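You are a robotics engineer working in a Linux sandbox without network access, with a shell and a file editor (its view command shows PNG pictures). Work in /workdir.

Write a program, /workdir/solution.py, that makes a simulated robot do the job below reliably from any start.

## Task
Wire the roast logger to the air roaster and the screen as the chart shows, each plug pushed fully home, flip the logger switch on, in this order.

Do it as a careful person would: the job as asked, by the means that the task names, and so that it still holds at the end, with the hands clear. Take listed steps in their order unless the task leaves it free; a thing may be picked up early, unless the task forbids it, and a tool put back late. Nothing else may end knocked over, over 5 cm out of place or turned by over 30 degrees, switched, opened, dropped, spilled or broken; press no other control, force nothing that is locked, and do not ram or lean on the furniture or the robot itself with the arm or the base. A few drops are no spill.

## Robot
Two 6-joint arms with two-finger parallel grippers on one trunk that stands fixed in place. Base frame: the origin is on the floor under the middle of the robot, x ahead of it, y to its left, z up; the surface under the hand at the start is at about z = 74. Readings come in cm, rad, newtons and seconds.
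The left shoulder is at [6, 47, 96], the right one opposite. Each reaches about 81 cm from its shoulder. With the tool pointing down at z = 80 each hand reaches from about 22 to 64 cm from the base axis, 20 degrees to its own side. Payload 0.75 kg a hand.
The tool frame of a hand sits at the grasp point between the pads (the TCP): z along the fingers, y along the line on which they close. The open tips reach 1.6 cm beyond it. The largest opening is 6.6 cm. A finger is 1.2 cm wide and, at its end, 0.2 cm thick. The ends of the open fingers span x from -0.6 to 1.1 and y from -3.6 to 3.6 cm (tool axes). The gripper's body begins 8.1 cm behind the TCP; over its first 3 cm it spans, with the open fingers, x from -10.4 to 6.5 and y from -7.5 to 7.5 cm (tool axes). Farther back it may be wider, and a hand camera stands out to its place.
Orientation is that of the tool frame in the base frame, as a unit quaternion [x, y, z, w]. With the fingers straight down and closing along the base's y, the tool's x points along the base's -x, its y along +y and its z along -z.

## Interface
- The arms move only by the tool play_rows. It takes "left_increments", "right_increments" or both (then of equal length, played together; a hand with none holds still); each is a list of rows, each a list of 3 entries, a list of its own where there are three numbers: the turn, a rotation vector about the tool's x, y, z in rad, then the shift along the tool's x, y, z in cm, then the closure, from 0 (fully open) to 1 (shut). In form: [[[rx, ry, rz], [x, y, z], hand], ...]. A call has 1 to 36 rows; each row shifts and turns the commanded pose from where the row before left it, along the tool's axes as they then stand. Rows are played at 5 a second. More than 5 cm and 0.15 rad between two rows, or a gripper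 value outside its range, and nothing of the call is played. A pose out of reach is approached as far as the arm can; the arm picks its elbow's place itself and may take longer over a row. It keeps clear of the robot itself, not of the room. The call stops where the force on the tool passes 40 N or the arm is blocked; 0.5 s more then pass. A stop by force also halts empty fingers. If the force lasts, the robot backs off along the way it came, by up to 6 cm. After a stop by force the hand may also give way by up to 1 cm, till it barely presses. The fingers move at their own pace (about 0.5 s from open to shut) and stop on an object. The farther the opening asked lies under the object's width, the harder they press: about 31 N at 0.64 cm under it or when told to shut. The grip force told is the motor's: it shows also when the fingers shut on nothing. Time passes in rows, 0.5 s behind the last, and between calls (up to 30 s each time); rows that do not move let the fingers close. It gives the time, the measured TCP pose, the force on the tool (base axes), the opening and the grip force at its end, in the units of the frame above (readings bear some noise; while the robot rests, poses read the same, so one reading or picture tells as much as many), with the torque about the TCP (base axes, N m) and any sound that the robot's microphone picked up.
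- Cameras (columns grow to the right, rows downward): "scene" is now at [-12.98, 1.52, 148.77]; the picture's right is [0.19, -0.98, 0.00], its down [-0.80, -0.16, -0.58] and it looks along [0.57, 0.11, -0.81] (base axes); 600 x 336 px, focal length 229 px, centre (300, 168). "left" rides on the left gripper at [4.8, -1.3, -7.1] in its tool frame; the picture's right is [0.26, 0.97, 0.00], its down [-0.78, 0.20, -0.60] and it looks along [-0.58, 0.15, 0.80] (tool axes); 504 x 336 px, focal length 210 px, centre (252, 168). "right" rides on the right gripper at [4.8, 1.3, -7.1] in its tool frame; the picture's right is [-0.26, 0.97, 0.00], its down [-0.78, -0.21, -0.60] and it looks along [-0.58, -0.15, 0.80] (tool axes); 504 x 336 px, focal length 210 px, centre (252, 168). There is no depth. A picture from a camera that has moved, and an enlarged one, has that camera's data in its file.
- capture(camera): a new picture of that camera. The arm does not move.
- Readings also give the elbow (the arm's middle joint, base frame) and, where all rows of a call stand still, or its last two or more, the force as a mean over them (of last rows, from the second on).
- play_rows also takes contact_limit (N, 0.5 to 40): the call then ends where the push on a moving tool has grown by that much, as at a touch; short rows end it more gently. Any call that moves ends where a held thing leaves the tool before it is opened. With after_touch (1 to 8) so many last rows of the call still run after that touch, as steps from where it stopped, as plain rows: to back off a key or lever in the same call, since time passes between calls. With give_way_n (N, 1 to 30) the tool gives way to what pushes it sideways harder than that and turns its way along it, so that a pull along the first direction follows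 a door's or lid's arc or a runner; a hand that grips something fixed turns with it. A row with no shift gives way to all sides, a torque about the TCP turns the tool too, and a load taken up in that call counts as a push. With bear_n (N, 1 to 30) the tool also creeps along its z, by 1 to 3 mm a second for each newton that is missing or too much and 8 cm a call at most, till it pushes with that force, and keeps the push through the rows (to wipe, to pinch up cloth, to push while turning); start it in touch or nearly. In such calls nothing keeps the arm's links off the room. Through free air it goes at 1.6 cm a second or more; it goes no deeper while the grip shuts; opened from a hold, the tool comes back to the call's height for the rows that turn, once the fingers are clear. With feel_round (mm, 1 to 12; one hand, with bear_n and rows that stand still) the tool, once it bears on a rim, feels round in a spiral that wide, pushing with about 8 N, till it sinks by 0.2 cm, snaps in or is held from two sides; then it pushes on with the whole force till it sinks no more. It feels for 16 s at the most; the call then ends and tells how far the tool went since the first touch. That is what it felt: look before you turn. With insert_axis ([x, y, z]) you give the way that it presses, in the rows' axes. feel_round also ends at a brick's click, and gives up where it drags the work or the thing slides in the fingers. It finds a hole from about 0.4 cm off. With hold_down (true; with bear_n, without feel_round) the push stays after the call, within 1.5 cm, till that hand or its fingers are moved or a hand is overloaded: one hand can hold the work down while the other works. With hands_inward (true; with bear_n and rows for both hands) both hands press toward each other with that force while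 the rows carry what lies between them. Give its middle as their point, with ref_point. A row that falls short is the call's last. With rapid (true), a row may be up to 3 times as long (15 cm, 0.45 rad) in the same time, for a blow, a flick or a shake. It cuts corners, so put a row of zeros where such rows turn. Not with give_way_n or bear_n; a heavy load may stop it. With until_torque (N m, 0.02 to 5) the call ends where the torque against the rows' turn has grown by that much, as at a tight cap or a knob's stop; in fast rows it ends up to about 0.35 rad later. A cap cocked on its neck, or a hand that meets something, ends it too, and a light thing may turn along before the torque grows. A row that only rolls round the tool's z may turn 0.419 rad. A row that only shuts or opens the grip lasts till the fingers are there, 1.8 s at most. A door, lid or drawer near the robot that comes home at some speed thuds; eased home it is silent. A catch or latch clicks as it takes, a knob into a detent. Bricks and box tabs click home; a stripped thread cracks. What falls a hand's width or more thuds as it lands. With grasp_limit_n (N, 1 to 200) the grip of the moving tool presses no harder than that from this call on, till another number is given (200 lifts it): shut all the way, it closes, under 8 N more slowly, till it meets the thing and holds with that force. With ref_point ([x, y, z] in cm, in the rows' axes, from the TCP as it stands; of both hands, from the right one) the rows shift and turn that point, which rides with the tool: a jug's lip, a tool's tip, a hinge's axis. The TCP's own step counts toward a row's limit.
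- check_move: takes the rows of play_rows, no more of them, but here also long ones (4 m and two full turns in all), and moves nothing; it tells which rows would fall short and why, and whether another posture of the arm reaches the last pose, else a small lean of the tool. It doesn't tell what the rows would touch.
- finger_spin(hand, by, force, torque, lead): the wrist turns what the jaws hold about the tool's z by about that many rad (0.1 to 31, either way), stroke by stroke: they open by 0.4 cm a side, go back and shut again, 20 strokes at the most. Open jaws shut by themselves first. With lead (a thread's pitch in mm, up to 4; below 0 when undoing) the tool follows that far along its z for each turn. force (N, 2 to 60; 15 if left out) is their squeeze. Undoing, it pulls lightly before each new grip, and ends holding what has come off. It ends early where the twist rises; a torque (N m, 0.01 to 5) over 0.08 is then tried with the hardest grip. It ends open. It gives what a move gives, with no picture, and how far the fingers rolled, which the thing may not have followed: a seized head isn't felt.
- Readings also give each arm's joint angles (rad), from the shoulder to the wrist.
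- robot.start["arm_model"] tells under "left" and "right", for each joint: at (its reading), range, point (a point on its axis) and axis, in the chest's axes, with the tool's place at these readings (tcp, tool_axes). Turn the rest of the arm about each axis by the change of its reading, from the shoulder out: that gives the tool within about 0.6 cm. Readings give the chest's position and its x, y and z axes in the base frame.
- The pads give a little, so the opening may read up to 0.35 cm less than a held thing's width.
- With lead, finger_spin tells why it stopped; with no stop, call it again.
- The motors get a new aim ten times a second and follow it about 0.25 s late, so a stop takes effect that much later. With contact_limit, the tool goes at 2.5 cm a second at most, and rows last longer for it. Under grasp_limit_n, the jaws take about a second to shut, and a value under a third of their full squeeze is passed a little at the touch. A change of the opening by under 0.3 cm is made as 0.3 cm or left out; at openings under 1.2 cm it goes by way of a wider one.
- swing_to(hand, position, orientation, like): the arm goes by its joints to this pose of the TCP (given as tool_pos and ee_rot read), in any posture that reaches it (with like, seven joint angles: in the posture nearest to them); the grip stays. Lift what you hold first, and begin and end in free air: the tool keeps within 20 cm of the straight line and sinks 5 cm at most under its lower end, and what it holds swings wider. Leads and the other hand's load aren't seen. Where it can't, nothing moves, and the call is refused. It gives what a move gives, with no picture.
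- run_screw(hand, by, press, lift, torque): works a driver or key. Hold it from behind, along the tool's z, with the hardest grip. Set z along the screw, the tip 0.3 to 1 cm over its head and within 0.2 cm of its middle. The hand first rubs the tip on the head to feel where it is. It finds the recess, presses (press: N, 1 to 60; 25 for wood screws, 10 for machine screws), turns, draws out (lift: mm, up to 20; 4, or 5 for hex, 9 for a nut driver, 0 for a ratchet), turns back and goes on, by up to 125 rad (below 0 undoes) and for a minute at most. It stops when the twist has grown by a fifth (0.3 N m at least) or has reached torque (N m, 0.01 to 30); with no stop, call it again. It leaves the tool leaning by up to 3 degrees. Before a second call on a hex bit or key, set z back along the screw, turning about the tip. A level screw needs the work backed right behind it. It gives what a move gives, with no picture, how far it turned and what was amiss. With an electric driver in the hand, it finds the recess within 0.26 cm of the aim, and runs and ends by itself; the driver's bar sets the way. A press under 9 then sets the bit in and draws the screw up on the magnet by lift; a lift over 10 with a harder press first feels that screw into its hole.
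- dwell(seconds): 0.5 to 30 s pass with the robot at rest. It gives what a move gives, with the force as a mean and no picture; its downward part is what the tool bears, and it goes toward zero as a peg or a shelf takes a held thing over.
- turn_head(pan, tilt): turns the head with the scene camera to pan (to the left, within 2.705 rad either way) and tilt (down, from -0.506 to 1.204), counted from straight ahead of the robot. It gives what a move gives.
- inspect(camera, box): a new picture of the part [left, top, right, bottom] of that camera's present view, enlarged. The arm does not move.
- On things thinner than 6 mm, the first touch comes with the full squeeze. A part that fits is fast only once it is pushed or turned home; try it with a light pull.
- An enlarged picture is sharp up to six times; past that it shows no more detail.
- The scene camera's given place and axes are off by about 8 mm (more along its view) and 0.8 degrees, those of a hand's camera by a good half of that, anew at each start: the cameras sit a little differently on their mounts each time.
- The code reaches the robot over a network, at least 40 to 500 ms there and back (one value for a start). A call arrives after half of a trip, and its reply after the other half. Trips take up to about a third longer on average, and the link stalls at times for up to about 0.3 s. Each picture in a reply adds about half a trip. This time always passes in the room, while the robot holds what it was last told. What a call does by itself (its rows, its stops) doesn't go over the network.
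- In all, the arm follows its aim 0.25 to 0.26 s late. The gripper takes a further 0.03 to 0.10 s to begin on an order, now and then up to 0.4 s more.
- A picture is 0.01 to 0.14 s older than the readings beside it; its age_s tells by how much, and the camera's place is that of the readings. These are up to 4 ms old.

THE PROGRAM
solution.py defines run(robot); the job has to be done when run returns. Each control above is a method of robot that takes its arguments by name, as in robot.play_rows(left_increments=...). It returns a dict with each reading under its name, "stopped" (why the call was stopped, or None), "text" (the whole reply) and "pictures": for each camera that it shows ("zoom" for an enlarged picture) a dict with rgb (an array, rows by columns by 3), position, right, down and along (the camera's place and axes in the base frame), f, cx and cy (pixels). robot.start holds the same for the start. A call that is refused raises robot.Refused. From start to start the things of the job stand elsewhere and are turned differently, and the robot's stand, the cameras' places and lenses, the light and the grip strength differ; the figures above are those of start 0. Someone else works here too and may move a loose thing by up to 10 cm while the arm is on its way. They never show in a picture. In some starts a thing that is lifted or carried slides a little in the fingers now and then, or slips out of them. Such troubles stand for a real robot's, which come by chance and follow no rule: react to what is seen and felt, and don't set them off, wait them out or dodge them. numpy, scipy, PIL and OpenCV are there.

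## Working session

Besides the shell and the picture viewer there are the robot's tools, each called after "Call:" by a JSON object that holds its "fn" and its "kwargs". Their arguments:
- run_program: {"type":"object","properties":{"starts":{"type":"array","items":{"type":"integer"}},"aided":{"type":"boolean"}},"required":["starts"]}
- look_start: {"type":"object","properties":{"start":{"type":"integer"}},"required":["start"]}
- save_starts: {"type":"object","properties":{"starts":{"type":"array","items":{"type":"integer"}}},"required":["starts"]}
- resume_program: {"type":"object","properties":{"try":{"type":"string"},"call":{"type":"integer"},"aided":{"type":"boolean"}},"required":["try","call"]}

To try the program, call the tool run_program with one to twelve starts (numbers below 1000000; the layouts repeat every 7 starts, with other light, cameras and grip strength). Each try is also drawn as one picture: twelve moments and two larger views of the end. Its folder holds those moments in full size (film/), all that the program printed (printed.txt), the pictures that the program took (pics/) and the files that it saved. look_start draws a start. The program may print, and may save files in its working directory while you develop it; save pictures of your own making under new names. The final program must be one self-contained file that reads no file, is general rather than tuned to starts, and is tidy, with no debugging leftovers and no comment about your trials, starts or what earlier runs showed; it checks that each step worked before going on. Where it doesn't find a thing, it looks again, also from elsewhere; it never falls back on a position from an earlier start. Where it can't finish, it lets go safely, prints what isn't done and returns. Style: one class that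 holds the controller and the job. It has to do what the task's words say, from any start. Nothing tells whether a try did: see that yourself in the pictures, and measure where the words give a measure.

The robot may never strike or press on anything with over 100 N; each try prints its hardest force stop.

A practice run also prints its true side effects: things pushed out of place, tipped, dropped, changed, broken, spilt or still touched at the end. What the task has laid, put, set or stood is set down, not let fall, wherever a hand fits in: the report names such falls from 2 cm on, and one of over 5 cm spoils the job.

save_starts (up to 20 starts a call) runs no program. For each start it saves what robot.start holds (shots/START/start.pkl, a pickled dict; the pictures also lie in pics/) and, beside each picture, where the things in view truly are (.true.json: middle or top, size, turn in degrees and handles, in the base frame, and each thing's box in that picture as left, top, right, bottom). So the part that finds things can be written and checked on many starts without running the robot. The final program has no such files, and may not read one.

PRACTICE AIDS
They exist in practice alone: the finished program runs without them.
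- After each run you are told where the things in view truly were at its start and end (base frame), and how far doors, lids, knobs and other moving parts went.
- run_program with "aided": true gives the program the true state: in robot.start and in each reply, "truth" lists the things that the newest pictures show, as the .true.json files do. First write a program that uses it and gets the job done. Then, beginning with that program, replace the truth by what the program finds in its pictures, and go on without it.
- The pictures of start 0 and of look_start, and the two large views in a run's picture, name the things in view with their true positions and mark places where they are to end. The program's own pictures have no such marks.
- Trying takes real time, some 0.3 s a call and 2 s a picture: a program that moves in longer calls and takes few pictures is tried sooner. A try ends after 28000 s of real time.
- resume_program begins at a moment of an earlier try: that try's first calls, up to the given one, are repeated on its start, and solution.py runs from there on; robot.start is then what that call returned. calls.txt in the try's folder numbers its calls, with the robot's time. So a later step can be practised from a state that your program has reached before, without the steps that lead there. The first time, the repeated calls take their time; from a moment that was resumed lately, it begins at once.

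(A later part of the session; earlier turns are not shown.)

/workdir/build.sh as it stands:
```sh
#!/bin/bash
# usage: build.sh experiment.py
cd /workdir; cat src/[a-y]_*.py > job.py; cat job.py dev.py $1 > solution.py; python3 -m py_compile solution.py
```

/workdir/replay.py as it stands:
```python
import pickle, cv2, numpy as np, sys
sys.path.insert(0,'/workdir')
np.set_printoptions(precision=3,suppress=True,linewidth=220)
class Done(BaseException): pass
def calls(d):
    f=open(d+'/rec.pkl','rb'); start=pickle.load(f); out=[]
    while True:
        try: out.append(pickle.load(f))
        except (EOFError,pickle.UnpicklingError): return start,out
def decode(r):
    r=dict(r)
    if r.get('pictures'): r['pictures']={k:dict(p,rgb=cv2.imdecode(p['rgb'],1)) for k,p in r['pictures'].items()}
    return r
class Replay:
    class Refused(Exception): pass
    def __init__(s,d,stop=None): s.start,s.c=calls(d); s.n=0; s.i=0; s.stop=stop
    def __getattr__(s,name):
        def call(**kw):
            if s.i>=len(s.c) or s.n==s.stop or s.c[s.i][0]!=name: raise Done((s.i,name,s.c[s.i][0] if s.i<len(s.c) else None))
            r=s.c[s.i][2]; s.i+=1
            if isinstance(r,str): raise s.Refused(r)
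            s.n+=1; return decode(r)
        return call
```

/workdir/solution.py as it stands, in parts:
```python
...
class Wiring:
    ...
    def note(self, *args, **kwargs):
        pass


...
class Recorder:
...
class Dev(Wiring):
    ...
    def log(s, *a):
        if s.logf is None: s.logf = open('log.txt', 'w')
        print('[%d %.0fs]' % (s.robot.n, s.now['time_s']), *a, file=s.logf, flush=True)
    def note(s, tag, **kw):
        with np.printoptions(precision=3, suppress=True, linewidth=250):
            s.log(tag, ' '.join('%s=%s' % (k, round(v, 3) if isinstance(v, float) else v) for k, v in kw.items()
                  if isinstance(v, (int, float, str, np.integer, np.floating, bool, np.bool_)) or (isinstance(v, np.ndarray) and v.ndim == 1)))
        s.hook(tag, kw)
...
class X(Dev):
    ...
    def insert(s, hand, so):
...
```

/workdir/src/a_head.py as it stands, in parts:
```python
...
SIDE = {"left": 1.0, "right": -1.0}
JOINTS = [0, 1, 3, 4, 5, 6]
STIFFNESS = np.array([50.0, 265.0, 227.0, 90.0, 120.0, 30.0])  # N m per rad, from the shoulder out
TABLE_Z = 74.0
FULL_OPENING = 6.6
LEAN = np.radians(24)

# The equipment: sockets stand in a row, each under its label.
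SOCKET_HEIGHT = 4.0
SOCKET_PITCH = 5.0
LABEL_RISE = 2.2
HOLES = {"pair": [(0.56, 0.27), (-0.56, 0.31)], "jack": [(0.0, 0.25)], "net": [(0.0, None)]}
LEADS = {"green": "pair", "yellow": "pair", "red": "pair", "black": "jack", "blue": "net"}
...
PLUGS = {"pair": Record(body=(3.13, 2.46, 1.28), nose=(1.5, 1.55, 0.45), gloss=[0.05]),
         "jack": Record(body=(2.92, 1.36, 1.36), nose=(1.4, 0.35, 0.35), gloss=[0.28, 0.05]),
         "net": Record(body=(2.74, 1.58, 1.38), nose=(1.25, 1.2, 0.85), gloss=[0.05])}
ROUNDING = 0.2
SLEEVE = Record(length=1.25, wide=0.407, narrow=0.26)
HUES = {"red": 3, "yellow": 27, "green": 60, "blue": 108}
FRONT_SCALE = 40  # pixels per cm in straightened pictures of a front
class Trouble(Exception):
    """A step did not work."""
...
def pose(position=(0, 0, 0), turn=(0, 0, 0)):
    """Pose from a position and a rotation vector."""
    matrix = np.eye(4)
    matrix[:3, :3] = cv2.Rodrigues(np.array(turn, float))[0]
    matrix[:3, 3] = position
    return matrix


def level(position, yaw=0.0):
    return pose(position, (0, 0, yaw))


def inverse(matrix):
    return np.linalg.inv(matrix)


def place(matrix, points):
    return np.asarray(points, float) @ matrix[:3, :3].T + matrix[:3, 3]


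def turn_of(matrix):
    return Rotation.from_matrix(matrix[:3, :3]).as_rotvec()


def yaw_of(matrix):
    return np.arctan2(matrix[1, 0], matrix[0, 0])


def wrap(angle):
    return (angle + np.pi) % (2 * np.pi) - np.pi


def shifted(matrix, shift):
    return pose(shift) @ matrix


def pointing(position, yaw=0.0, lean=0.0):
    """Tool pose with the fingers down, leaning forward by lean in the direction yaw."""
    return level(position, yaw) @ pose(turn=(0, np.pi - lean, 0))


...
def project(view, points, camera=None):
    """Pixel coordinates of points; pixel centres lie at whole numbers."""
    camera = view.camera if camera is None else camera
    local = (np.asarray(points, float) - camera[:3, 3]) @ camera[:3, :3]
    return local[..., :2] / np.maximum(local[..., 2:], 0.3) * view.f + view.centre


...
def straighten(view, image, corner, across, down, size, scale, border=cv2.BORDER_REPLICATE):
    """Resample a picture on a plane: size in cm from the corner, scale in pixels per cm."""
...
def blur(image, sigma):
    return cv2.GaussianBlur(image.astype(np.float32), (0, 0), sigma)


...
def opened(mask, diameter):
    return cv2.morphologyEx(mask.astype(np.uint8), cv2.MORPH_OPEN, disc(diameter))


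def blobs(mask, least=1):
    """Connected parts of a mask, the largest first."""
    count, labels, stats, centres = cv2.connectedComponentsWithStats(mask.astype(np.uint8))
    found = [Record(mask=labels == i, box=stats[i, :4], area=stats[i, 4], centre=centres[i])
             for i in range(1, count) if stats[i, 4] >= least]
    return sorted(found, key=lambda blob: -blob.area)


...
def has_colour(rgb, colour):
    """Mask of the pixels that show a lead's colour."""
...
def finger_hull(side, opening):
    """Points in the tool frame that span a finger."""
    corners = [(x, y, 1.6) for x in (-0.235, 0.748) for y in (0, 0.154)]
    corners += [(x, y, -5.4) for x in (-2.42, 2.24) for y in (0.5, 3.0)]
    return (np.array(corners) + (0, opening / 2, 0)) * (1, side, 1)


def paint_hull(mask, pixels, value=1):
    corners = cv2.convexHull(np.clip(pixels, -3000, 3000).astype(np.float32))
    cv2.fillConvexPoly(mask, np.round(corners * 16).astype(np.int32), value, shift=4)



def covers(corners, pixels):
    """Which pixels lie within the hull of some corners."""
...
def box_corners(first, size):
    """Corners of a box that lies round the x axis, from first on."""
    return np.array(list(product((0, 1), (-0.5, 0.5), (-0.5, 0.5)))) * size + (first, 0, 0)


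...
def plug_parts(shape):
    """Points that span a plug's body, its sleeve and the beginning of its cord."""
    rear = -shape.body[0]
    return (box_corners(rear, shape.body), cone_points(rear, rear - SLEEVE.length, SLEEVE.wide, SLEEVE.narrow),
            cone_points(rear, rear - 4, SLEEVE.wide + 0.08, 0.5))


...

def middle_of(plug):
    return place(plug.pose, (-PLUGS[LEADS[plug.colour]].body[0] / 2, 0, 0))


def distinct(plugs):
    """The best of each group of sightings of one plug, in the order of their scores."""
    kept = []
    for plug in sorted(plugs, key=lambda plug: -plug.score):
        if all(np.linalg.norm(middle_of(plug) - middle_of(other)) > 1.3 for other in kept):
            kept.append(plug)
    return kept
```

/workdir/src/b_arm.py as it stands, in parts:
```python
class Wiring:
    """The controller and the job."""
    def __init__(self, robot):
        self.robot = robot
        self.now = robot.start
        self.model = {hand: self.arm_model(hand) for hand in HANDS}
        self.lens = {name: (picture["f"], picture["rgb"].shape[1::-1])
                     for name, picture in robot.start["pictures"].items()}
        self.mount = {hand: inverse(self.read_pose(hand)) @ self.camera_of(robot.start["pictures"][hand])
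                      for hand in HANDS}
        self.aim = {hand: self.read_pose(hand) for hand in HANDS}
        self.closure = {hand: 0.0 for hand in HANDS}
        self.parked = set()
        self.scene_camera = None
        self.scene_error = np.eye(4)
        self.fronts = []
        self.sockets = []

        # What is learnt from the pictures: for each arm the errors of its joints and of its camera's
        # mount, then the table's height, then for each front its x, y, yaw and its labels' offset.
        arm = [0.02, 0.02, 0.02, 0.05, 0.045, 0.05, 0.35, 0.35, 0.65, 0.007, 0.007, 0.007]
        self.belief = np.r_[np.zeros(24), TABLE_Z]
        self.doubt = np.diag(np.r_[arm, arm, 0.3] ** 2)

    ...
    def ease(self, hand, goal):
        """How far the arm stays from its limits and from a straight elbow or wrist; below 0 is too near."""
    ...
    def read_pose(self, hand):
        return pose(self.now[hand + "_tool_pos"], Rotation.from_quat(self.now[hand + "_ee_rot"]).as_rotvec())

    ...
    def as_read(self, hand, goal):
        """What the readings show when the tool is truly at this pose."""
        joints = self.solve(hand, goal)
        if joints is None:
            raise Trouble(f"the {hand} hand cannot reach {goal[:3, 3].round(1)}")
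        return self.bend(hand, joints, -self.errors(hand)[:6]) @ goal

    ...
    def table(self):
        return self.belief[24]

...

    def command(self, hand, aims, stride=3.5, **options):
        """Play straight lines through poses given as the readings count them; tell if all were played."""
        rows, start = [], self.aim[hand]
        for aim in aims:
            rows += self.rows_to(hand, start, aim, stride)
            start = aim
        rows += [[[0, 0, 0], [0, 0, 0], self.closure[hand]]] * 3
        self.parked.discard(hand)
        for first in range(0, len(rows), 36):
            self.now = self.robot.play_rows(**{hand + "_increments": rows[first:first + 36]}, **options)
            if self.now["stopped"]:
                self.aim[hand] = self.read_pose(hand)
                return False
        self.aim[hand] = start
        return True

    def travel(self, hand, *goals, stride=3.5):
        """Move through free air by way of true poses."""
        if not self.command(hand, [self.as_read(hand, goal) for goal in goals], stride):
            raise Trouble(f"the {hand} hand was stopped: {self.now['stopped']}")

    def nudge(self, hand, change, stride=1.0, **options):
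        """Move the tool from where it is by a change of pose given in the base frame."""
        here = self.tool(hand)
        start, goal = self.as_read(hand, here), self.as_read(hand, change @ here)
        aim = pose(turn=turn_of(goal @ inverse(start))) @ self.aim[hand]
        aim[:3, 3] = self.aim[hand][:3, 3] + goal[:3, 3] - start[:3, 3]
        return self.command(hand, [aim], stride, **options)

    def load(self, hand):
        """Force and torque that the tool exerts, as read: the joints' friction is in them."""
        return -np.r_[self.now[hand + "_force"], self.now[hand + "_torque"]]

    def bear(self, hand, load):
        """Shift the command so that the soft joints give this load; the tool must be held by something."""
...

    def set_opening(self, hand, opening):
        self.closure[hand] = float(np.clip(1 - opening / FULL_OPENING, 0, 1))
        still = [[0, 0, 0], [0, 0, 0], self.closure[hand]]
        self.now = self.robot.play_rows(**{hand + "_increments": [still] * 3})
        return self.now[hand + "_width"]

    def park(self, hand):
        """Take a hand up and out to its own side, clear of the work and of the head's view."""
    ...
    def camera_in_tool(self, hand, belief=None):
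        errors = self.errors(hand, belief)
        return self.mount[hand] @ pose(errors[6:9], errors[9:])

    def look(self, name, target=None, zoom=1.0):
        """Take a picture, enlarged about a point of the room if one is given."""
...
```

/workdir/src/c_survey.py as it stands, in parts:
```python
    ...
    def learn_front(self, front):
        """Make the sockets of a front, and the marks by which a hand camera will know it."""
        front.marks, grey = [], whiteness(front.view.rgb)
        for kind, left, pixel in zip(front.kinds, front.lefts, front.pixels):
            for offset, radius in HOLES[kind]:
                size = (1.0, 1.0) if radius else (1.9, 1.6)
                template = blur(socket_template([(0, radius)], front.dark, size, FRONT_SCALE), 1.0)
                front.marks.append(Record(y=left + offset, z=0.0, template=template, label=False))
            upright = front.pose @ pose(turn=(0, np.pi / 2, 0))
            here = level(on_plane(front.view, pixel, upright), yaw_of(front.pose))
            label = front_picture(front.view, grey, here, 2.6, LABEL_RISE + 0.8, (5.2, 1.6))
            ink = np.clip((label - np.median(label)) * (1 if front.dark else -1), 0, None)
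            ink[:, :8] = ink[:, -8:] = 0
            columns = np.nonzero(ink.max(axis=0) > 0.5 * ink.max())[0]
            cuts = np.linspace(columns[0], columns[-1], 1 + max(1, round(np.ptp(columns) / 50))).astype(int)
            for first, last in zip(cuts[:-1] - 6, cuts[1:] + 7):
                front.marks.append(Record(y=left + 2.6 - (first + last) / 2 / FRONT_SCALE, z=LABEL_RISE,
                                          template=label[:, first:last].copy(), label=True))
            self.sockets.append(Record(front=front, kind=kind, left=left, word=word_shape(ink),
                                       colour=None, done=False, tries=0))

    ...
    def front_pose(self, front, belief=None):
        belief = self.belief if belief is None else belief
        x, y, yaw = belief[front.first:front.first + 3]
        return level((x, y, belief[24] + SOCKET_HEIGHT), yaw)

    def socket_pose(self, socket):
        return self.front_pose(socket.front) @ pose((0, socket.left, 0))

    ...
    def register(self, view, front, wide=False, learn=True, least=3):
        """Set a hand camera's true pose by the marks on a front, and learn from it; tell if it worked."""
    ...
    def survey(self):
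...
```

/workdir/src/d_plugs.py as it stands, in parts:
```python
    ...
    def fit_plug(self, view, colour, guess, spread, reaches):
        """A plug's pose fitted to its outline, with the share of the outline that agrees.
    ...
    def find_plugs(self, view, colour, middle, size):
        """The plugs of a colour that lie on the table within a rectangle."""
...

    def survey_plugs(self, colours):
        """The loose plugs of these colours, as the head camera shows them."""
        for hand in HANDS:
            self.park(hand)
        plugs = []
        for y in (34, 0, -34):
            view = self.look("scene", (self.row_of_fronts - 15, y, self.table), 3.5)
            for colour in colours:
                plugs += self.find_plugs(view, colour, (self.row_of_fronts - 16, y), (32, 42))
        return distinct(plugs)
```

View /workdir/v/a.png

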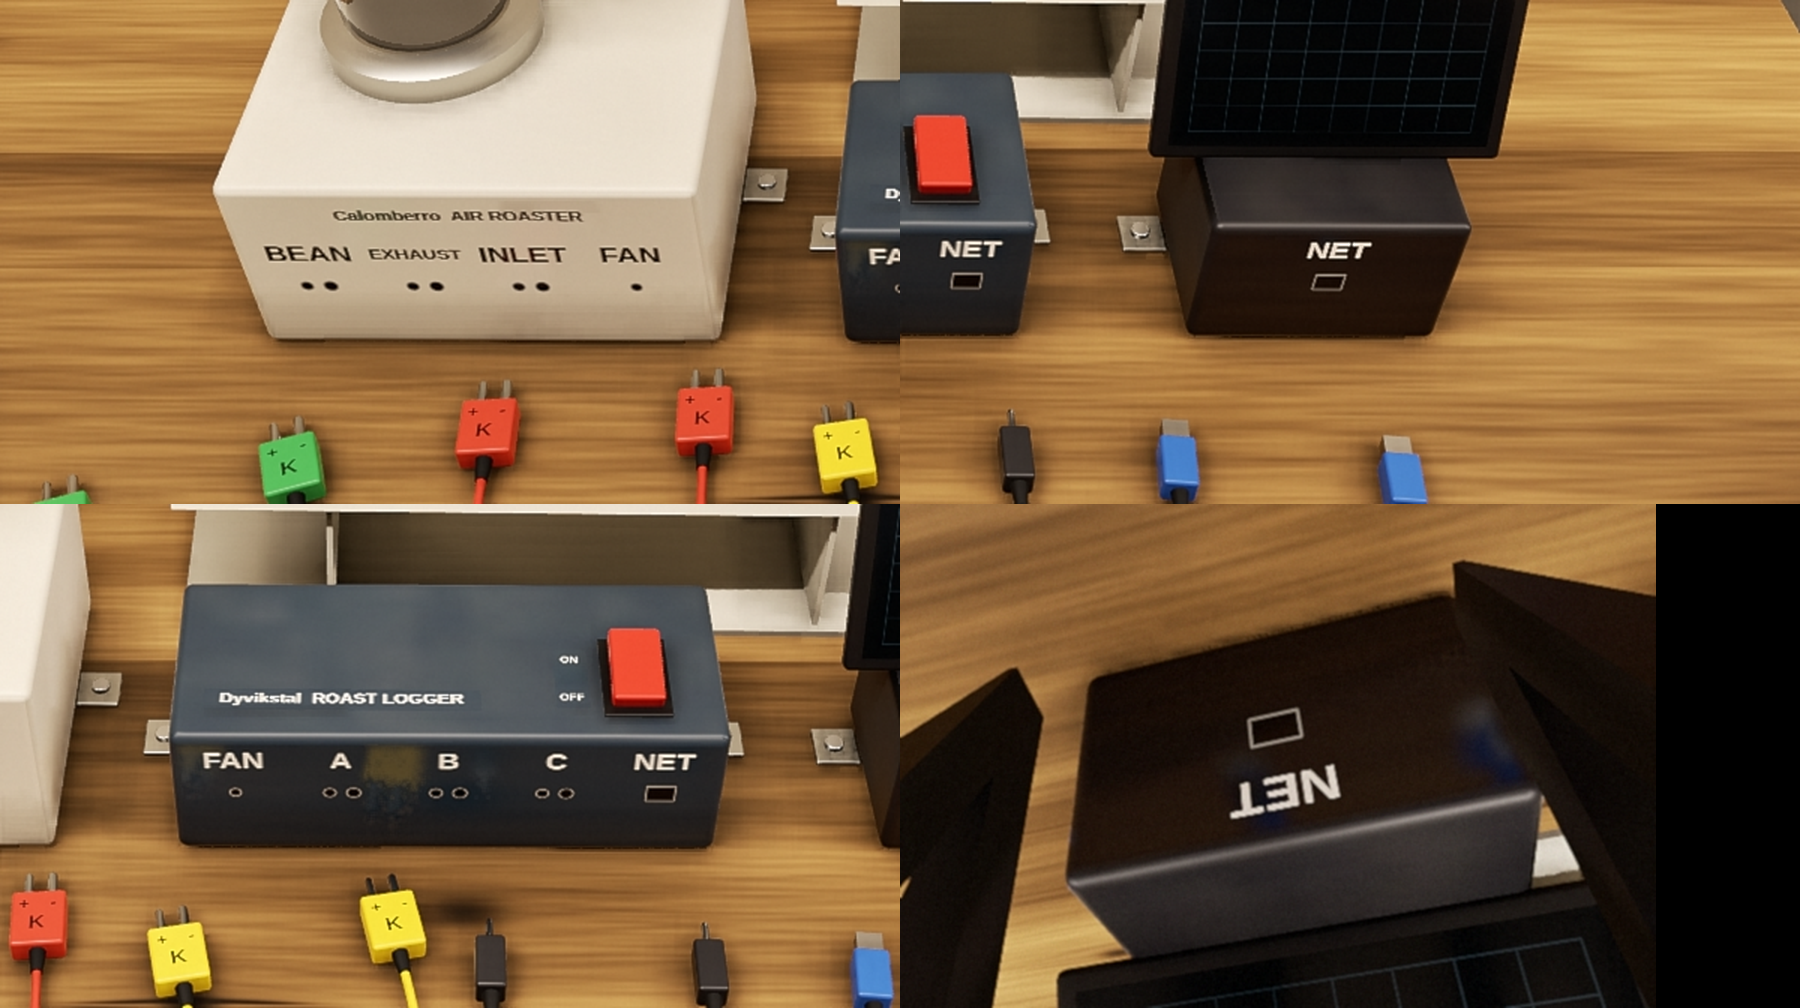

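```bash
cd /workdir && python3 - <<'E'
import re
p='src/a_head.py'; s=open(p).read()
s=s.replace('STIFFNESS = np.array([50.0, 265.0, 227.0, 90.0, 120.0, 30.0])','STIFFNESS = np.array([85.0, 265.0, 240.0, 65.0, 120.0, 30.0])')
s=s.replace('''LEAN = np.radians(24)
''','''LEAN = np.radians(24)
FINGERTIP = (0.256, 0.0, 1.6)  # the middle of the fingers' ends, in the tool frame
''')
s=s.replace('''SOCKET_HEIGHT = 4.0
''','''SOCKET_HEIGHT = 4.0
CASE_HEIGHT = 10.0
ROCKER_HEIGHT = 8.9
''')
s=s.replace('''ROUNDING = 0.2
''','''ROUNDING = 0.2
CORD_LENGTH = 45.0
''')
s=s.replace('''def paint_hull(''','''def gripper_hull():
    """Points in the tool frame that span the half open fingers, their rail, the bracket and the camera."""
    rest = [(x, side * y, z) for side in (-1, 1)
            for x, y, z in ((-2.5, 7.5, -8.1), (3.0, 7.5, -8.1), (-10.4, 2.0, -10.6), (6.5, 3.5, -7.1))]
    return np.vstack([finger_hull(-1, 3.5), finger_hull(1, 3.5), rest])


def paint_hull(''')
s=s.replace('shift=4)\n\n\n\n','shift=4)\n\n\n')
s=s.replace('''def middle_of(plug):
    return place(plug.pose, (-PLUGS[LEADS[plug.colour]].body[0] / 2, 0, 0))
''','''def shape_of(thing):
    return PLUGS[LEADS[thing.colour]]


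def middle_of(plug):
    return place(plug.pose, (-shape_of(plug).body[0] / 2, 0, 0))


def apart(plug, other):
    return np.linalg.norm(middle_of(plug) - middle_of(other))


def flat(matrix):
    return level(matrix[:3, 3], yaw_of(matrix))


def grip_on(plug, lean, turn=0.0):
    """The tool's pose in the frame of a plug that it holds by the sides, its fingertips just off the table."""
    length, _, height = shape_of(plug).body
    return pointing((0.3 * np.cos(turn) - length / 2, 0, 0.35 - height / 2), turn, lean) @ inverse(pose(FINGERTIP))


def cord_between(first, second):
    """Points in plan along a slack cord and the plugs at its ends."""
    fronts, tails = (np.array([place(end, (x, 0, 0))[:2] for end in (first, second)]) for x in (0, -4.3))
    slack = 0.14 * np.sqrt(max(0.0, CORD_LENGTH ** 2 - np.sum((tails[0] - tails[1]) ** 2)))
    bends = tails + slack * (tails - fronts)
    t = np.linspace(0, 1, 40)[:, None]
    cord = (1 - t) ** 3 * tails[0] + 3 * t * (1 - t) * ((1 - t) * bends[0] + t * bends[1]) + t ** 3 * tails[1]
    return np.vstack([cord, (fronts + tails) / 2])
''')
s=s.replace("if all(np.linalg.norm(middle_of(plug) - middle_of(other)) > 1.3 for other in kept):","if all(apart(plug, other) > 1.3 for other in kept):")
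open(p,'w').write(s)

p='src/b_arm.py'; s=open(p).read()
s=s.replace('''        self.parked = set()
''','''        self.parked = set()
        self.heard = ""
        self.held = None
        self.switched_on = False
''')
s=s.replace('''            self.now = self.robot.play_rows(**{hand + "_increments": rows[first:first + 36]}, **options)
''','''            self.now = self.robot.play_rows(**{hand + "_increments": rows[first:first + 36]})
            self.heard += self.now.get("heard", "")
''')
s=s.replace("def command(self, hand, aims, stride=3.5, **options):","def command(self, hand, aims, stride=3.5):")
s=s.replace("def nudge(self, hand, change, stride=1.0, **options):","def nudge(self, hand, change, stride=1.0):")
s=s.replace("        return self.command(hand, [aim], stride, **options)","        return self.command(hand, [aim], stride)")
s=s.replace('''        return -np.r_[self.now[hand + "_force"], self.now[hand + "_torque"]]''','''        return -np.r_[self.now.get(hand + "_mean force", self.now[hand + "_force"]), self.now[hand + "_torque"]]''')
s=s.replace('''    def set_opening(self''','''    def press(self, hand, point, direction, free, forces, enough):
        """Press with a point of the tool along a direction, harder step by step, till enough(force) holds
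        or a sound is heard, then let the load off. Free is the load read in such a move without touch."""
        self.heard = ""
        lever = self.tool(hand)[:3, :3] @ point / 100
        for force in forces:
            going = self.bear(hand, free + force * np.r_[direction, np.cross(lever, direction)])
            self.note("press", hand=hand, force=force, load=self.load(hand), heard=self.heard)
            if not going or self.heard or enough(force):
                break
        self.command(hand, [self.read_pose(hand)], 1.5)

    def set_opening(self''')
s=s.replace('''        self.closure[hand] = float(np.clip(1 - opening / FULL_OPENING, 0, 1))
        still = [[0, 0, 0], [0, 0, 0], self.closure[hand]]
        self.now = self.robot.play_rows(**{hand + "_increments": [still] * 3})
''','''        self.closure[hand] = float(1 - opening / FULL_OPENING)
        self.command(hand, [])
''')
open(p,'w').write(s)

p='src/d_plugs.py'; s=open(p).read()
i=s.index('    def survey_plugs')
s=s[:i]+'''    def survey_plugs(self, colours):
        """The loose plugs of these colours, as the head camera shows them."""
        for hand in HANDS:
            self.park(hand)
        plugs = []
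        for y in (34, 0, -34):
            view = self.look("scene", (self.row_of_fronts - 15, y, self.table), 3.5)
            self.note("survey", view=view)
            for colour in colours:
                plugs += self.find_plugs(view, colour, (self.row_of_fronts - 17, y), (34, 44))
        return distinct(plugs)

    def search_plugs(self, colours):
        """The loose plugs of these colours, as the hand cameras show them from above the table."""
        plugs = []
        for hand in HANDS:
            self.closure[hand] = 0.0
            for back, out in ((12, 44), (12, 30), (12, 16), (12, 3), (24, 8), (24, 24), (24, 40)):
                spot = np.array([self.row_of_fronts - back, SIDE[hand] * out, self.table])
                above = pointing(spot + (0, 0, 13), 0, 0.3)
                if self.ease(hand, above) > 0:
                    self.travel(hand, above)
                    view = self.look(hand, spot, 1.4)
                    plugs += [plug for colour in colours for plug in self.find_plugs(view, colour, spot, (26, 22))]
            self.park(hand)
        return distinct(plugs)

'''
open(p,'w').write(s)
E
cat > src/e_take.py <<'E'
    # ------------------------------------------------------------------------------ taking a plug

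    def comfort(self, hand, tool):
        """How easily an arm brings the tool to a pose and draws it back; below 0 it cannot."""
        points = place(tool, gripper_hull())
        room = np.where(points[:, 2] < self.table + CASE_HEIGHT + 0.5, 0.0, 5.0)
        if (points[:, 0] > self.row_of_fronts + room).any():
            return -1.0
        return min(self.ease(hand, tool), self.ease(hand, tool @ pose((0, 0, -7))))

    def direct_way(self, plug, socket):
        """The hand and grip that suit best to take a plug and put it in a socket."""
        ways = [Record(hand=hand, grip=grip_on(plug, LEAN + more), cost=0.3 * abs(more))
                for hand in HANDS for more in (0.0, 0.13, -0.13)]
        for way in ways:
            way.ease = self.comfort(way.hand, self.socket_pose(socket) @ way.grip)
            if way.ease > 0:
                way.ease = min(way.ease, self.comfort(way.hand, flat(plug.pose) @ way.grip))
        return max(ways, key=lambda way: min(way.ease, 0.15) - way.cost * (way.ease > 0) + (way.ease > 0))

    def take(self, hand, plug, grip, clearance):
        """Grip a plug that lies on the table, steering by the hand's camera, and lift it."""
        shape = shape_of(plug)
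        self.closure[hand] = 1 - (shape.body[1] + 2 * clearance) / FULL_OPENING
        self.travel(hand, *(flat(plug.pose) @ grip @ pose((0, 0, -back)) for back in (12, 7)))
        view = self.look(hand, middle_of(plug), 2)
        same = [other for other in self.find_plugs(view, plug.colour, middle_of(plug), (9, 9))
                if apart(plug, other) < 2 and abs(wrap(yaw_of(other.pose) - yaw_of(plug.pose))) < 0.35]
        self.note("hover", view=view, plugs=same)
        if not same:
            raise Trouble(f"the {plug.colour} plug is not where it was seen")
        plug = same[0]
        for back in (3, 1, 0):
            if not self.nudge(hand, flat(plug.pose) @ grip @ pose((0, 0, -back)) @ inverse(self.tool(hand))):
                raise Trouble(f"the {hand} hand was stopped on its way down")
            if back:
                view = self.look(hand, middle_of(plug), 3)
                plug = self.fit_plug(view, plug.colour, plug.pose, (0.4, 0.4, 0.15, 0.03, 0.03, 0.2), (0.3, 0.15, 0.08))
                self.note("near", view=view, plugs=[plug], share=plug.share, p=plug.pose[:3, 3])
                if plug.share < 0.4:
                    raise Trouble(f"the {plug.colour} plug is not in front of the fingers")
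        self.note("miss", d=(inverse(flat(plug.pose) @ grip) @ self.tool(hand))[:3, 3])
        self.shut_on(hand, plug)
        here = self.tool(hand)
        lifted = shifted(here, (min(0.0, self.row_of_fronts - 10 - here[0, 3]), 0, 6.5))
        self.travel(hand, here @ pose((0, 0, -2.5)), lifted)

    def shut_on(self, hand, plug):
        width = self.set_opening(hand, 0)
        self.note("shut", width=width)
        if abs(width + 0.08 - shape_of(plug).body[1]) > 0.15:
            raise Trouble(f"the fingers did not close on the {plug.colour} plug alone")
        seat = inverse(self.tool(hand)) @ plug.pose
        self.held = Record(hand=hand, colour=plug.colour, seat=seat)

    def check_hold(self):
        if self.held and self.now[self.held.hand + "_width"] < 0.8:
            colour, self.held = self.held.colour, None
            raise Trouble(f"the {colour} plug slipped out of the fingers")

    def measure_hold(self):
        """See how the plug sits in the fingers, since it may slide there; gives the picture."""
        self.check_hold()
        held = self.held
        view = self.look(held.hand, place(self.tool(held.hand) @ held.seat, (-0.3, 0, 0)), 2.3)
        tool = view.camera @ inverse(self.camera_in_tool(held.hand))
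        guess = tool @ held.seat
        plug = self.fit_plug(view, held.colour, guess, (0.3, 0.15, 0.2, 0.04, 0.15, 0.06), (0.2, 0.1, 0.06))
        if plug.share < 0.75:
            guesses = [guess @ pose((x - 1.5, 0, z), (0, pitch, 0)) @ pose((1.5, 0, 0))
                       for x, z, pitch in product((-0.5, 0, 0.5), (-0.4, 0), (-0.3, 0, 0.3))]
            other = max((self.fit_plug(view, held.colour, other, (0.5, 0.1, 0.4, 0.04, 0.3, 0.04), (0.3, 0.15, 0.06))
                         for other in guesses), key=lambda plug: plug.share)
            plug = other if other.share > plug.share + 0.15 else plug
        change = inverse(guess) @ plug.pose
        self.note("hold", view=view, plugs=[plug], share=plug.share, d=change[:3, 3], r=turn_of(change))
        if plug.share > 0.55:
            weight = 1.0 if np.linalg.norm(change[:3, 3]) > 0.15 else 0.6
            held.seat = held.seat @ pose(weight * change[:3, 3], weight * turn_of(change))
        return view

    def let_go(self, hand):
        """Open a little, and draw the fingers back and up."""
        self.set_opening(hand, min(FULL_OPENING, self.now[hand + "_width"] + 1.0))
        self.held = None
        here = self.tool(hand)
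        self.command(hand, [self.as_read(hand, shifted(here, shift)) for shift in ((-0.5, 0, 2.5), (-2, 0, 7))], 1.5)

    def lay_down(self, spot):
        """Lay the held plug flat on the table at a pose."""
        hand = self.held.hand
        self.measure_hold()
        self.travel(hand, *(shifted(spot, (0, 0, up)) @ inverse(self.held.seat) for up in (6.5, 2)))
        self.measure_hold()
        for up in (0.6, 0.0):
            tool = shifted(spot, (0, 0, up)) @ inverse(self.held.seat)
            lowest = place(tool, finger_hull(1, 0))[:, 2].min()
            self.nudge(hand, shifted(tool, (0, 0, max(0.0, self.table - lowest))) @ inverse(self.tool(hand)))
        self.let_go(hand)

    def free_spots(self, plug, yaws):
        """Poses in the middle of the table at which a plug may be laid, the freest of cords first."""
        shape, scale, near, right = shape_of(plug), 5, self.row_of_fronts - 30, -30
        view = self.look("scene", (self.row_of_fronts - 15, 0, self.table), 3.5)
        taken = np.float32(np.any([has_colour(view.rgb, colour) for colour in LEADS], axis=0))
        plan = straighten(view, taken, (near, right, self.table + 0.3), (1, 0, 0), (0, 1, 0), (30, 60), scale)
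        room = ndimage.distance_transform_edt(blur(plan, 1) < 0.3) / scale
        length, width = shape.body[:2]
        outline = [(x, 0, 0) for x in (1.2, -length - 1.2)]
        outline += [(x, side * width / 2, 0) for x in np.linspace(0, -length, 4) for side in (-1, 0, 1)]
        outline += [(-length / 2, side * (width / 2 + 0.7), 0) for side in (-1, 1)]
        spots = []
        for back, y, yaw in product(np.arange(7, 21), np.arange(-14, 15), yaws):
            spot = level((self.row_of_fronts - back, y, self.table + shape.body[2] / 2), yaw)
            columns, rows = ((place(spot, outline)[:, :2] - (near, right)) * scale).astype(int).T
            spots.append((min(room[rows, columns].min(), 2.0) - 0.04 * abs(y) - 0.04 * abs(back - 12) - 0.3 * abs(yaw), spot))
        return [spot for _, spot in sorted(spots, key=lambda spot: -spot[0])]

    def pass_on(self, plug, socket, clearance):
        """Lay a plug where the hand that serves its socket can take it, or at least nearer to that."""
        ways = [Record(hand=hand, grip=grip_on(plug, lean, turn), cost=abs(lean - LEAN) * 0.1 + 0.03 * turn)
                for hand in HANDS for lean in (LEAN, 0.2, 0.0) for turn in (0.0, np.pi)]
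        for way in ways:
            way.ease = self.comfort(way.hand, flat(plug.pose) @ way.grip)
        ways = sorted((way for way in ways if way.ease > 0), key=lambda way: way.cost - min(way.ease, 0.15))
        side = np.sign(yaw_of(plug.pose))
        for yaws, ready in (((0.0, 0.35, -0.35), True), ((side * np.pi / 2,), False)):
            spots = self.free_spots(plug, yaws)[:120]
            for way, spot in product(ways, spots):
                if self.comfort(way.hand, spot @ way.grip) > 0.08 and abs(yaw_of(spot @ way.grip @ pointing((0, 0, 0)))) < 1.7:
                    if not ready or self.direct_way(Record(colour=plug.colour, pose=spot), socket).ease > 0.07:
                        self.note("pass", hand=way.hand, spot=spot[:3, 3], yaw=yaw_of(spot))
                        self.take(way.hand, plug, way.grip, clearance)
                        self.lay_down(spot)
                        return
        raise Trouble(f"no hand can take the {plug.colour} plug where it lies")

E
cat > src/f_insert.py <<'E'
    # ------------------------------------------------------------------------------ plugging in

    def sight(self, socket):
        """What takes the tool's pose as reckoned to its pose as the camera shows it against the socket."""
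        view = self.measure_hold()
        shape, plug = shape_of(self.held), self.tool(self.held.hand) @ self.held.seat
        for part in plug_parts(shape) + (box_corners(0, shape.nose),):
            paint_hull(view.hidden, project(view, place(plug, part)))
        reckoned = view.camera
        self.register(view, socket.front, learn=False, least=1)
        return view.camera @ inverse(reckoned)

    def held_in(self, socket, correction):
        """The held plug's pose in a socket's frame; it is the identity when the plug is home."""
        return inverse(self.socket_pose(socket)) @ correction @ self.tool(self.held.hand) @ self.held.seat

    def line_up(self, socket, gaps, offset):
        """Bring the plug's tip to the socket's mouth by sight; gives the last sighting and the free load."""
        hand, nose, home = self.held.hand, shape_of(socket).nose[0], self.socket_pose(socket)
        loads = []
        for gap in gaps:
            correction = self.sight(socket)
            tip = self.held_in(socket, correction) @ pose((nose, 0, 0))
            self.note("line", gap=gap, tip=tip[:3, 3], r=turn_of(tip), fix=place(correction, home[:3, 3]) - home[:3, 3])
            left = 0.0 if gap > 1 else 0.35
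            goal = pose(np.r_[-gap, offset + left * (tip[1:3, 3] - offset)], left * turn_of(tip))
            moved = self.nudge(hand, home @ goal @ inverse(home @ tip), 0.5 if gap > 0 else 0.25)
            self.check_hold()
            if not moved:
                raise Trouble(f"the {hand} hand was stopped in front of the socket")
            if gap > 0:
                loads.append(self.load(hand))
        return correction, np.mean(loads, axis=0)

    def push_home(self, socket, correction, free):
        """Push the plug straight in; gives how far its body then stands from the front."""
        hand, nose = self.held.hand, shape_of(socket).nose[0]

        def stuck_outside(force):
            self.note("depth", p=self.held_in(socket, correction)[:3, 3])
            return force >= 14 and self.held_in(socket, correction)[0, 3] < 0.2 - nose

        self.press(hand, self.held.seat[:3, 3], self.socket_pose(socket)[:3, 0], free, range(6, 40, 4), stuck_outside)
        return -self.held_in(socket, self.sight(socket))[0, 3]

    def grip_again(self, socket, grip):
        """Take a fresh grip on a plug that sits in its socket."""
        hand = self.held.hand
        plug = Record(colour=self.held.colour, pose=self.tool(hand) @ self.held.seat)
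        self.set_opening(hand, shape_of(plug).body[1] + 0.8)
        self.held = None
        for back in (1.5, 0.5, 0):
            self.nudge(hand, plug.pose @ grip @ pose((0, 0, -back)) @ inverse(self.tool(hand)))
        self.shut_on(hand, plug)

    def plug_in(self, socket, grip):
        """Carry the held plug to its socket, push it home and let go."""
        hand, nose, home = self.held.hand, shape_of(socket).nose[0], self.socket_pose(socket)

        def before(gap, up=0.0):
            return home @ pose((-nose - gap, 0, up)) @ inverse(self.held.seat)

        self.measure_hold()
        self.travel(hand, before(7, 3.5), before(6, 0.5), before(4))
        for offset in ((0, 0), (0, 0.08), (0.1, -0.05), (-0.1, -0.05)):
            correction, free = self.line_up(socket, (2.5, 1.5, 0.8, 0.3, -0.4), np.array(offset))
            for attempt in range(3):
                gap = self.push_home(socket, correction, free)
                self.note("pushed", gap=gap, heard=self.heard)
                if gap < (0.4 if "snap" in self.heard else 0.15):
                    socket.done = True
                    self.let_go(hand)
                    return
                if gap > nose - 0.3:
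                    break
                self.grip_again(socket, grip)
            else:
                self.let_go(hand)
                raise Trouble(f"the {socket.colour} plug does not go home")
            self.travel(hand, before(4), stride=1.0)
        raise Trouble(f"the {socket.colour} plug does not enter its socket")

E
cat > src/g_switch.py <<'E'
    # ------------------------------------------------------------------------------ the switch

    def find_rocker(self, logger):
        """The middle of the red rocker on the logger, and where its far edge shows, in the logger's frame."""
        front, scale, half = self.front_pose(logger), 20, logger.lefts[0] + 4
        top = front @ pose((0, 0, ROCKER_HEIGHT - SOCKET_HEIGHT))
        for zoom in (6, 4):
            view = self.look("scene", place(top, (4, 0, 0)), zoom)
            red = np.float32(has_colour(view.rgb, "red"))
            plan = straighten(view, red, place(top, (0, -half, 0)), top[:3, 0], top[:3, 1], (10, 2 * half), scale)
            for blob in blobs(opened(plan > 0.5, scale), 4 * scale ** 2):
                far = np.median(blob.mask.shape[1] - blob.mask[blob.mask.any(axis=1), ::-1].argmax(axis=1)) / scale
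                self.note("rocker", view=view, centre=blob.centre / scale, box=blob.box / scale, far=far)
                return Record(pose=top @ pose((*(blob.centre / scale - (0, half)), 0)), far=far)
        raise Trouble("the logger's switch was not found")

    def switch_on(self):
        """Press the rocker's raised far end, which is marked ON, and see that it has gone down."""
        for hand in HANDS:
            self.park(hand)
        logger = max(self.fronts, key=lambda front: len(front.kinds))
        rocker = self.find_rocker(logger)
        heel = np.array([0.748, 0, 1.6])
        for ahead in (1.3, 1.6, 1.0):
            tool = rocker.pose @ pointing((ahead, 0, 0.3), 0, LEAN) @ pose(-heel)
            hand = max(HANDS, key=lambda hand: self.ease(hand, tool))
            self.closure[hand] = 1.0
            self.travel(hand, shifted(tool, (-8, 0, 10)), shifted(tool, (0, 0, 4)))
            for up in (2.0, 0.8):
                self.nudge(hand, shifted(tool, (0, 0, up)) @ inverse(self.tool(hand)))
            free = self.load(hand)
            self.nudge(hand, shifted(tool, (0, 0, -0.2)) @ inverse(self.tool(hand)), 0.4)
            self.press(hand, heel, np.array([0, 0, -1.0]), free, range(4, 33, 4),
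                       lambda force: self.tool(hand)[2, 3] < tool[2, 3] - 1.2)
            self.travel(hand, shifted(self.tool(hand), (0, 0, 6)), stride=1.5)
            self.park(hand)
            if self.find_rocker(logger).far < rocker.far - 0.25:
                self.switched_on = True
                return
        raise Trouble("the switch did not move")

E
cat > src/h_job.py <<'E'
    # ------------------------------------------------------------------------------ the job

    def possible_moves(self, plugs):
        """For each loose plug the socket that it goes to, and the pose of its lead's other end."""
        moves = []
        for colour in LEADS:
            both = [socket for socket in self.sockets if socket.colour == colour]
            empty = [socket for socket in both if not socket.done]
            loose = [plug for plug in plugs if plug.colour == colour][:len(empty)]
            costs = [[(plug.pose[1, 3] - self.socket_pose(socket)[1, 3]) ** 2 for socket in empty] for plug in loose]
            for i, j in zip(*linear_sum_assignment(np.reshape(costs, (len(loose), len(empty))))):
                other = loose[1 - i].pose if len(loose) == 2 else self.socket_pose(both[both[0] is empty[j]])
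                moves.append(Record(plug=loose[i], socket=empty[j], cord=cord_between(self.socket_pose(empty[j]), other)))
        return moves

    @staticmethod
    def best_move(moves, due):
        """Of the moves to the sockets that are due, the one that leaves the other plugs most free of cords."""
        def cover(move, other):
            distance = np.linalg.norm(move.cord - middle_of(other.plug)[:2], axis=1).min()
            return 0.0 if move.plug.colour == other.plug.colour else np.exp(-(distance / 3) ** 2)

        def cost(move):
            return (sum(cover(move, other) - cover(other, move) for other in moves)
                    - move.plug.share + move.socket.tries - 3 * move.socket.passed)

        return min((move for move in moves if any(move.socket is socket for socket in due)), key=cost, default=None)

    def make_move(self, plug, socket):
        way = self.direct_way(plug, socket)
        clearance = (0.5, 0.3, 0.7)[socket.tries % 3]
        self.note("move", colour=plug.colour, p=plug.pose[:3, 3], yaw=yaw_of(plug.pose), to=self.socket_pose(socket)[1, 3], hand=way.hand, ease=way.ease)
        was_passed, socket.passed = socket.passed, False
        if way.ease > 0:
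            self.take(way.hand, plug, way.grip, clearance)
            self.plug_in(socket, way.grip)
        else:
            self.pass_on(plug, socket, clearance)
            socket.passed = True
            socket.tries += was_passed

    def let_go_safely(self):
        """Put down what is held, and take both hands out of the way."""
        for hand in HANDS:
            try:
                if self.held and self.held.hand == hand:
                    self.check_hold()
                    here = self.tool(hand) @ self.held.seat
                    x = min(here[0, 3], self.row_of_fronts - 10)
                    self.lay_down(level((x, here[1, 3], self.table + shape_of(self.held).body[2] / 2), yaw_of(here)))
            except Trouble as trouble:
                print(trouble)
            if hand not in self.parked:
                self.let_go(hand)
                self.park(hand)

    def wire(self):
        """Plug in the leads to the roaster, then the one to the screen."""
        blind = 0
        while blind < 3:
            empty = [socket for socket in self.sockets if not socket.done]
            due = [socket for socket in empty if socket.kind != "net"] or empty
            due = [socket for socket in due if socket.tries < 7]
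            if not due:
                return
            colours = {socket.colour for socket in empty}
            move = self.best_move(self.possible_moves(self.survey_plugs(colours)), due)
            move = move or self.best_move(self.possible_moves(self.search_plugs(colours)), due)
            if not move:
                blind += 1
                continue
            try:
                self.make_move(move.plug, move.socket)
            except Trouble as trouble:
                print(trouble)
                self.note("trouble", what=str(trouble))
                move.socket.tries += 1
                self.let_go_safely()

    def do_job(self):
        try:
            self.survey()
            self.wire()
            if all(socket.done for socket in self.sockets):
                self.switch_on()
        except (Trouble, self.robot.Refused) as trouble:
            print(trouble)
            self.let_go_safely()
        for colour in LEADS:
            if sum(socket.done for socket in self.sockets if socket.colour == colour) < 2:
                print(f"Not done: the {colour} lead is not plugged in at both ends.")
        print("All leads are in and the logger is on." if self.switched_on else "Not done: the logger is not on.")

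E
sed -i 's/colour=None, done=False, tries=0))/colour=None, done=False, passed=False, tries=0))/' src/c_survey.py
cat > x_job.py <<'E'
class X(Dev):
    def hook(s, tag, kw):
        if 'view' in kw and tag != 'register':
            v = kw['view']
            pickle.dump((tag, s.robot.n, dict(vars(v), rgb=cv2.imencode('.jpg', v.rgb, [1, 92])[1], hidden=cv2.imencode('.png', v.hidden)[1]), [vars(p) for p in kw.get('plugs', [])]), s.vf); s.vf.flush()
        if tag in ('move', 'pushed', 'trouble') and 'truth' in s.now:
            s.log('  truth', ' | '.join('%s %.1f,%.1f,%.1f y%d t%d' % (t['name'][:3], *t['centre'], (t['yaw'] + 270) % 360 - 180, t['tilt']) for t in s.now['truth'] if 'plug' in t['name']))
    def command(s, hand, aims, stride=3.5):
        ok = Wiring.command(s, hand, aims, stride)
        if not ok: s.log('STOP', s.now['stopped'])
        if s.now.get('heard'): s.log('HEARD', s.now['heard'])
        return ok
def run(robot):
    w = X(Recorder(robot)); w.vf = open('views.pkl', 'wb')
    try: w.do_job()
    except Exception: print(traceback.format_exc()[-900:])
    print('time', w.now['time_s'])
E
./build.sh x_job.py && python3 - <<'E'
import os; os.chdir('/tmp')
import sys; sys.path.insert(0,'/workdir')
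from replay import *
import solution as m
try: m.run(Replay('/workdir/runs/013_start16'))
except Done as e: print(e)
print(open('/tmp/log.txt').read()[-1500:])
E
```

```text
the yellow plug is not where it was seen
(53, 'play_rows', 'inspect')
0.25  -0.343 -0.572  0.002  0.004  0.004]
[34 58s] register good=8 surprise=1.189 play=[-0.008  0.011 -0.015 -0.002  0.004  0.028]
[36 62s] register good=7 surprise=0.681 play=[ 0.056 -0.124 -0.116  0.137 -0.201  0.178]
[38 66s] register good=6 surprise=0.469 play=[ 0.188  0.066  0.064 -0.07   0.074 -0.184]
[40 69s] register good=6 surprise=0.577 play=[-0.179  0.2    0.17  -0.027  0.331  0.086]
[42 73s] register good=3 surprise=0.024 play=[ 0.002 -0.012 -0.003 -0.059  0.037 -0.014]
[44 76s] register good=3 surprise=0.118 play=[-0.043 -0.106 -0.034 -0.06   0.106 -0.005]
[46 80s] register good=3 surprise=0.544 play=[-0.253  0.171  0.247 -0.094  0.349  0.031]
[48 84s] survey 
[49 84s] survey 
[50 84s] survey 
[50 84s] move colour=yellow p=[50.495 -0.817 74.765] yaw=0.199 to=-8.739 hand=right ease=0.163
[50 84s]   truth gre 42.4,43.5,74.6 y20 t90 | gre 45.9,34.1,74.6 y20 t90 | yel 46.9,8.9,74.6 y12 t90 | yel 48.9,-0.9,74.6 y12 t90 | red 48.1,25.5,74.6 y4 t90 | red 48.9,15.6,74.6 y4 t90 | bla 46.4,-5.4,74.7 y-1 t90 | bla 46.2,-15.4,74.7 y-1 t90 | blu 45.7,-22.7,74.7 y-5 t90 | blu 44.8,-32.6,74.7 y-5 t90
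[52 91s] hover 
[52 91s] trouble what=the yellow plug is not where it was seen
[52 91s]   truth gre 42.4,43.5,74.6 y20 t90 | gre 45.9,34.1,74.6 y20 t90 | yel 46.9,8.9,74.6 y12 t90 | yel 48.9,-0.9,74.6 y12 t90 | red 48.1,25.5,74.6 y4 t90 | red 48.9,15.6,74.6 y4 t90 | bla 46.4,-5.4,74.7 y-1 t90 | bla 46.2,-15.4,74.7 y-1 t90 | blu 45.7,-22.7,74.7 y-5 t90 | blu 44.8,-32.6,74.7 y-5 t90
```

Call:
{"fn": "run_program", "kwargs": {"starts": [16,14], "aided": true}}

```text
start 16: the program ran to its end; ended at 1377 s after 707 calls; force stops 1, the hardest at 40 N; side effects: none; picture: runs/014_start16/film.png
truly, at the start (base frame, cm): green lead middle [30.2, 33.6, 74.3]; green plug middle [42.4, 43.5, 74.6], turned -70.0 degrees; green plug middle [45.9, 34.1, 74.6], turned -70.0 degrees; yellow lead middle [33.3, 1.0, 74.3]; yellow plug middle [46.9, 8.9, 74.6], turned -78.0 degrees; yellow plug middle [48.9, -0.9, 74.6], turned -78.0 degrees; red lead middle [33.7, 19.4, 74.3]; red plug middle [48.1, 25.5, 74.6], turned -86.0 degrees; red plug middle [48.9, 15.6, 74.6], turned -86.0 degrees; black lead middle [35.2, -10.2, 74.3]; black plug middle [46.4, -5.4, 74.7], turned -91.0 degrees; black plug middle [46.2, -15.4, 74.7], turned -91.0 degrees; blue lead middle [33.3, -26.5, 74.3]; blue plug middle [45.7, -22.7, 74.7], turned -95.0 degrees; blue plug middle [44.8, -32.6, 74.7], turned -95.0 degrees; logger switch middle [58.0, -12.3, 82.6], turned to 8.0 degrees (shut 8.0, open -8.0)
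truly, at the end (base frame, cm): green lead middle [41.4, 15.4, 76.1]; green plug middle [52.6, 34.0, 78.2], turned -90.0 degrees; green plug middle [52.4, -3.5, 78.2], turned -91.0 degrees; yellow lead middle [41.5, 10.3, 76.0]; yellow plug middle [52.5, 29.0, 78.2], turned -90.0 degrees; yellow plug middle [52.5, -8.5, 78.2], turned -90.0 degrees; red lead middle [38.7, 12.2, 75.4]; red plug middle [52.5, 24.0, 78.2], turned -90.0 degrees; red plug middle [52.5, 1.5, 78.2], turned -90.0 degrees; black lead middle [39.7, 10.4, 76.8]; black plug middle [46.3, -1.6, 74.7], turned 59.0 degrees; black plug middle [52.6, 19.0, 78.2], turned -91.0 degrees; blue lead middle [33.3, -26.5, 74.3]; blue plug middle [45.7, -22.7, 74.7], turned -95.0 degrees; blue plug middle [44.8, -32.6, 74.7], turned -95.0 degrees; logger switch middle [58.0, -12.3, 82.6], turned to 8.0 degrees (shut 8.0, open -8.0)
truly, parts that move: logger switch turns from 8 (shut) to -8 (open) degrees: 8 at the start, 8 to 8 on the way, 8 at the end
the black plug is not where it was seen
the black plug is not where it was seen
the black plug is not where it was seen
the black plug is not where it was seen
the black plug is not where it was seen
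the black plug is not where it was seen
the black plug is not where it was seen
Not done: the black lead is not plugged in at both ends.
Not done: the blue lead is not plugged in at both ends.
Not done: the logger is not on.
time 1377.0

start 14: the program ran to its end; ended at 1030 s after 518 calls; force stops 1, the hardest at 40 N; side effects: none; picture: runs/014_start14/film.png
truly, at the start (base frame, cm): green lead middle [28.8, 42.0, 74.3]; green plug middle [43.9, 37.7, 74.6], turned -124.0 degrees; green plug middle [38.3, 29.5, 74.6], turned -124.0 degrees; yellow lead middle [33.4, 1.8, 74.3]; yellow plug middle [47.8, 8.1, 74.6], turned -85.0 degrees; yellow plug middle [48.7, -1.9, 74.6], turned -85.0 degrees; red lead middle [33.2, 22.8, 74.3]; red plug middle [49.0, 28.0, 74.6], turned -105.0 degrees; red plug middle [46.4, 18.3, 74.6], turned -105.0 degrees; black lead middle [30.0, -14.2, 74.3]; black plug middle [37.9, -4.8, 74.7], turned -64.0 degrees; black plug middle [42.2, -13.8, 74.7], turned -64.0 degrees; blue lead middle [34.3, -31.0, 74.3]; blue plug middle [47.2, -30.0, 74.7], turned -108.0 degrees; blue plug middle [44.1, -39.5, 74.7], turned -108.0 degrees; logger switch middle [58.0, -12.3, 82.6], turned to 8.0 degrees (shut 8.0, open -8.0)
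truly, at the end (base frame, cm): green lead middle [41.4, 15.2, 76.1]; green plug middle [52.5, 34.0, 78.2], turned -90.0 degrees; green plug middle [52.5, -3.5, 78.2], turned -90.0 degrees; yellow lead middle [41.2, 10.1, 76.0]; yellow plug middle [52.2, 28.9, 78.2], turned -89.0 degrees; yellow plug middle [52.4, -8.5, 78.2], turned -90.0 degrees; red lead middle [38.9, 11.3, 75.5]; red plug middle [52.5, 24.0, 78.2], turned -91.0 degrees; red plug middle [52.5, 1.5, 78.2], turned -90.0 degrees; black lead middle [30.0, -14.2, 74.3]; black plug middle [37.9, -4.8, 74.7], turned -64.0 degrees; black plug middle [42.2, -13.8, 74.7], turned -64.0 degrees; blue lead middle [34.3, -31.0, 74.3]; blue plug middle [47.2, -30.0, 74.7], turned -108.0 degrees; blue plug middle [44.1, -39.5, 74.7], turned -108.0 degrees; logger switch middle [58.0, -12.3, 82.6], turned to 8.0 degrees (shut 8.0, open -8.0)
truly, parts that move: logger switch turns from 8 (shut) to -8 (open) degrees: 8 at the start, 8 to 8 on the way, 8 at the end
the yellow plug slipped out of the fingers
the black plug is not where it was seen
the black plug is not where it was seen
the black plug is not where it was seen
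the black plug is not where it was seen
the black plug is not where it was seen
the black plug is not where it was seen
the black plug is not where it was seen
the black plug is not where it was seen
the black plug is not where it was seen
the black plug is not where it was seen
the black plug is not where it was seen
the black plug is not where it was seen
the black plug is not where it was seen
the black plug is not where it was seen
Not done: the yellow lead is not plugged in at both ends.
Not done: the black lead is not plugged in at both ends.
Not done: the blue lead is not plugged in at both ends.
Not done: the logger is not on.
time 1029.5
```

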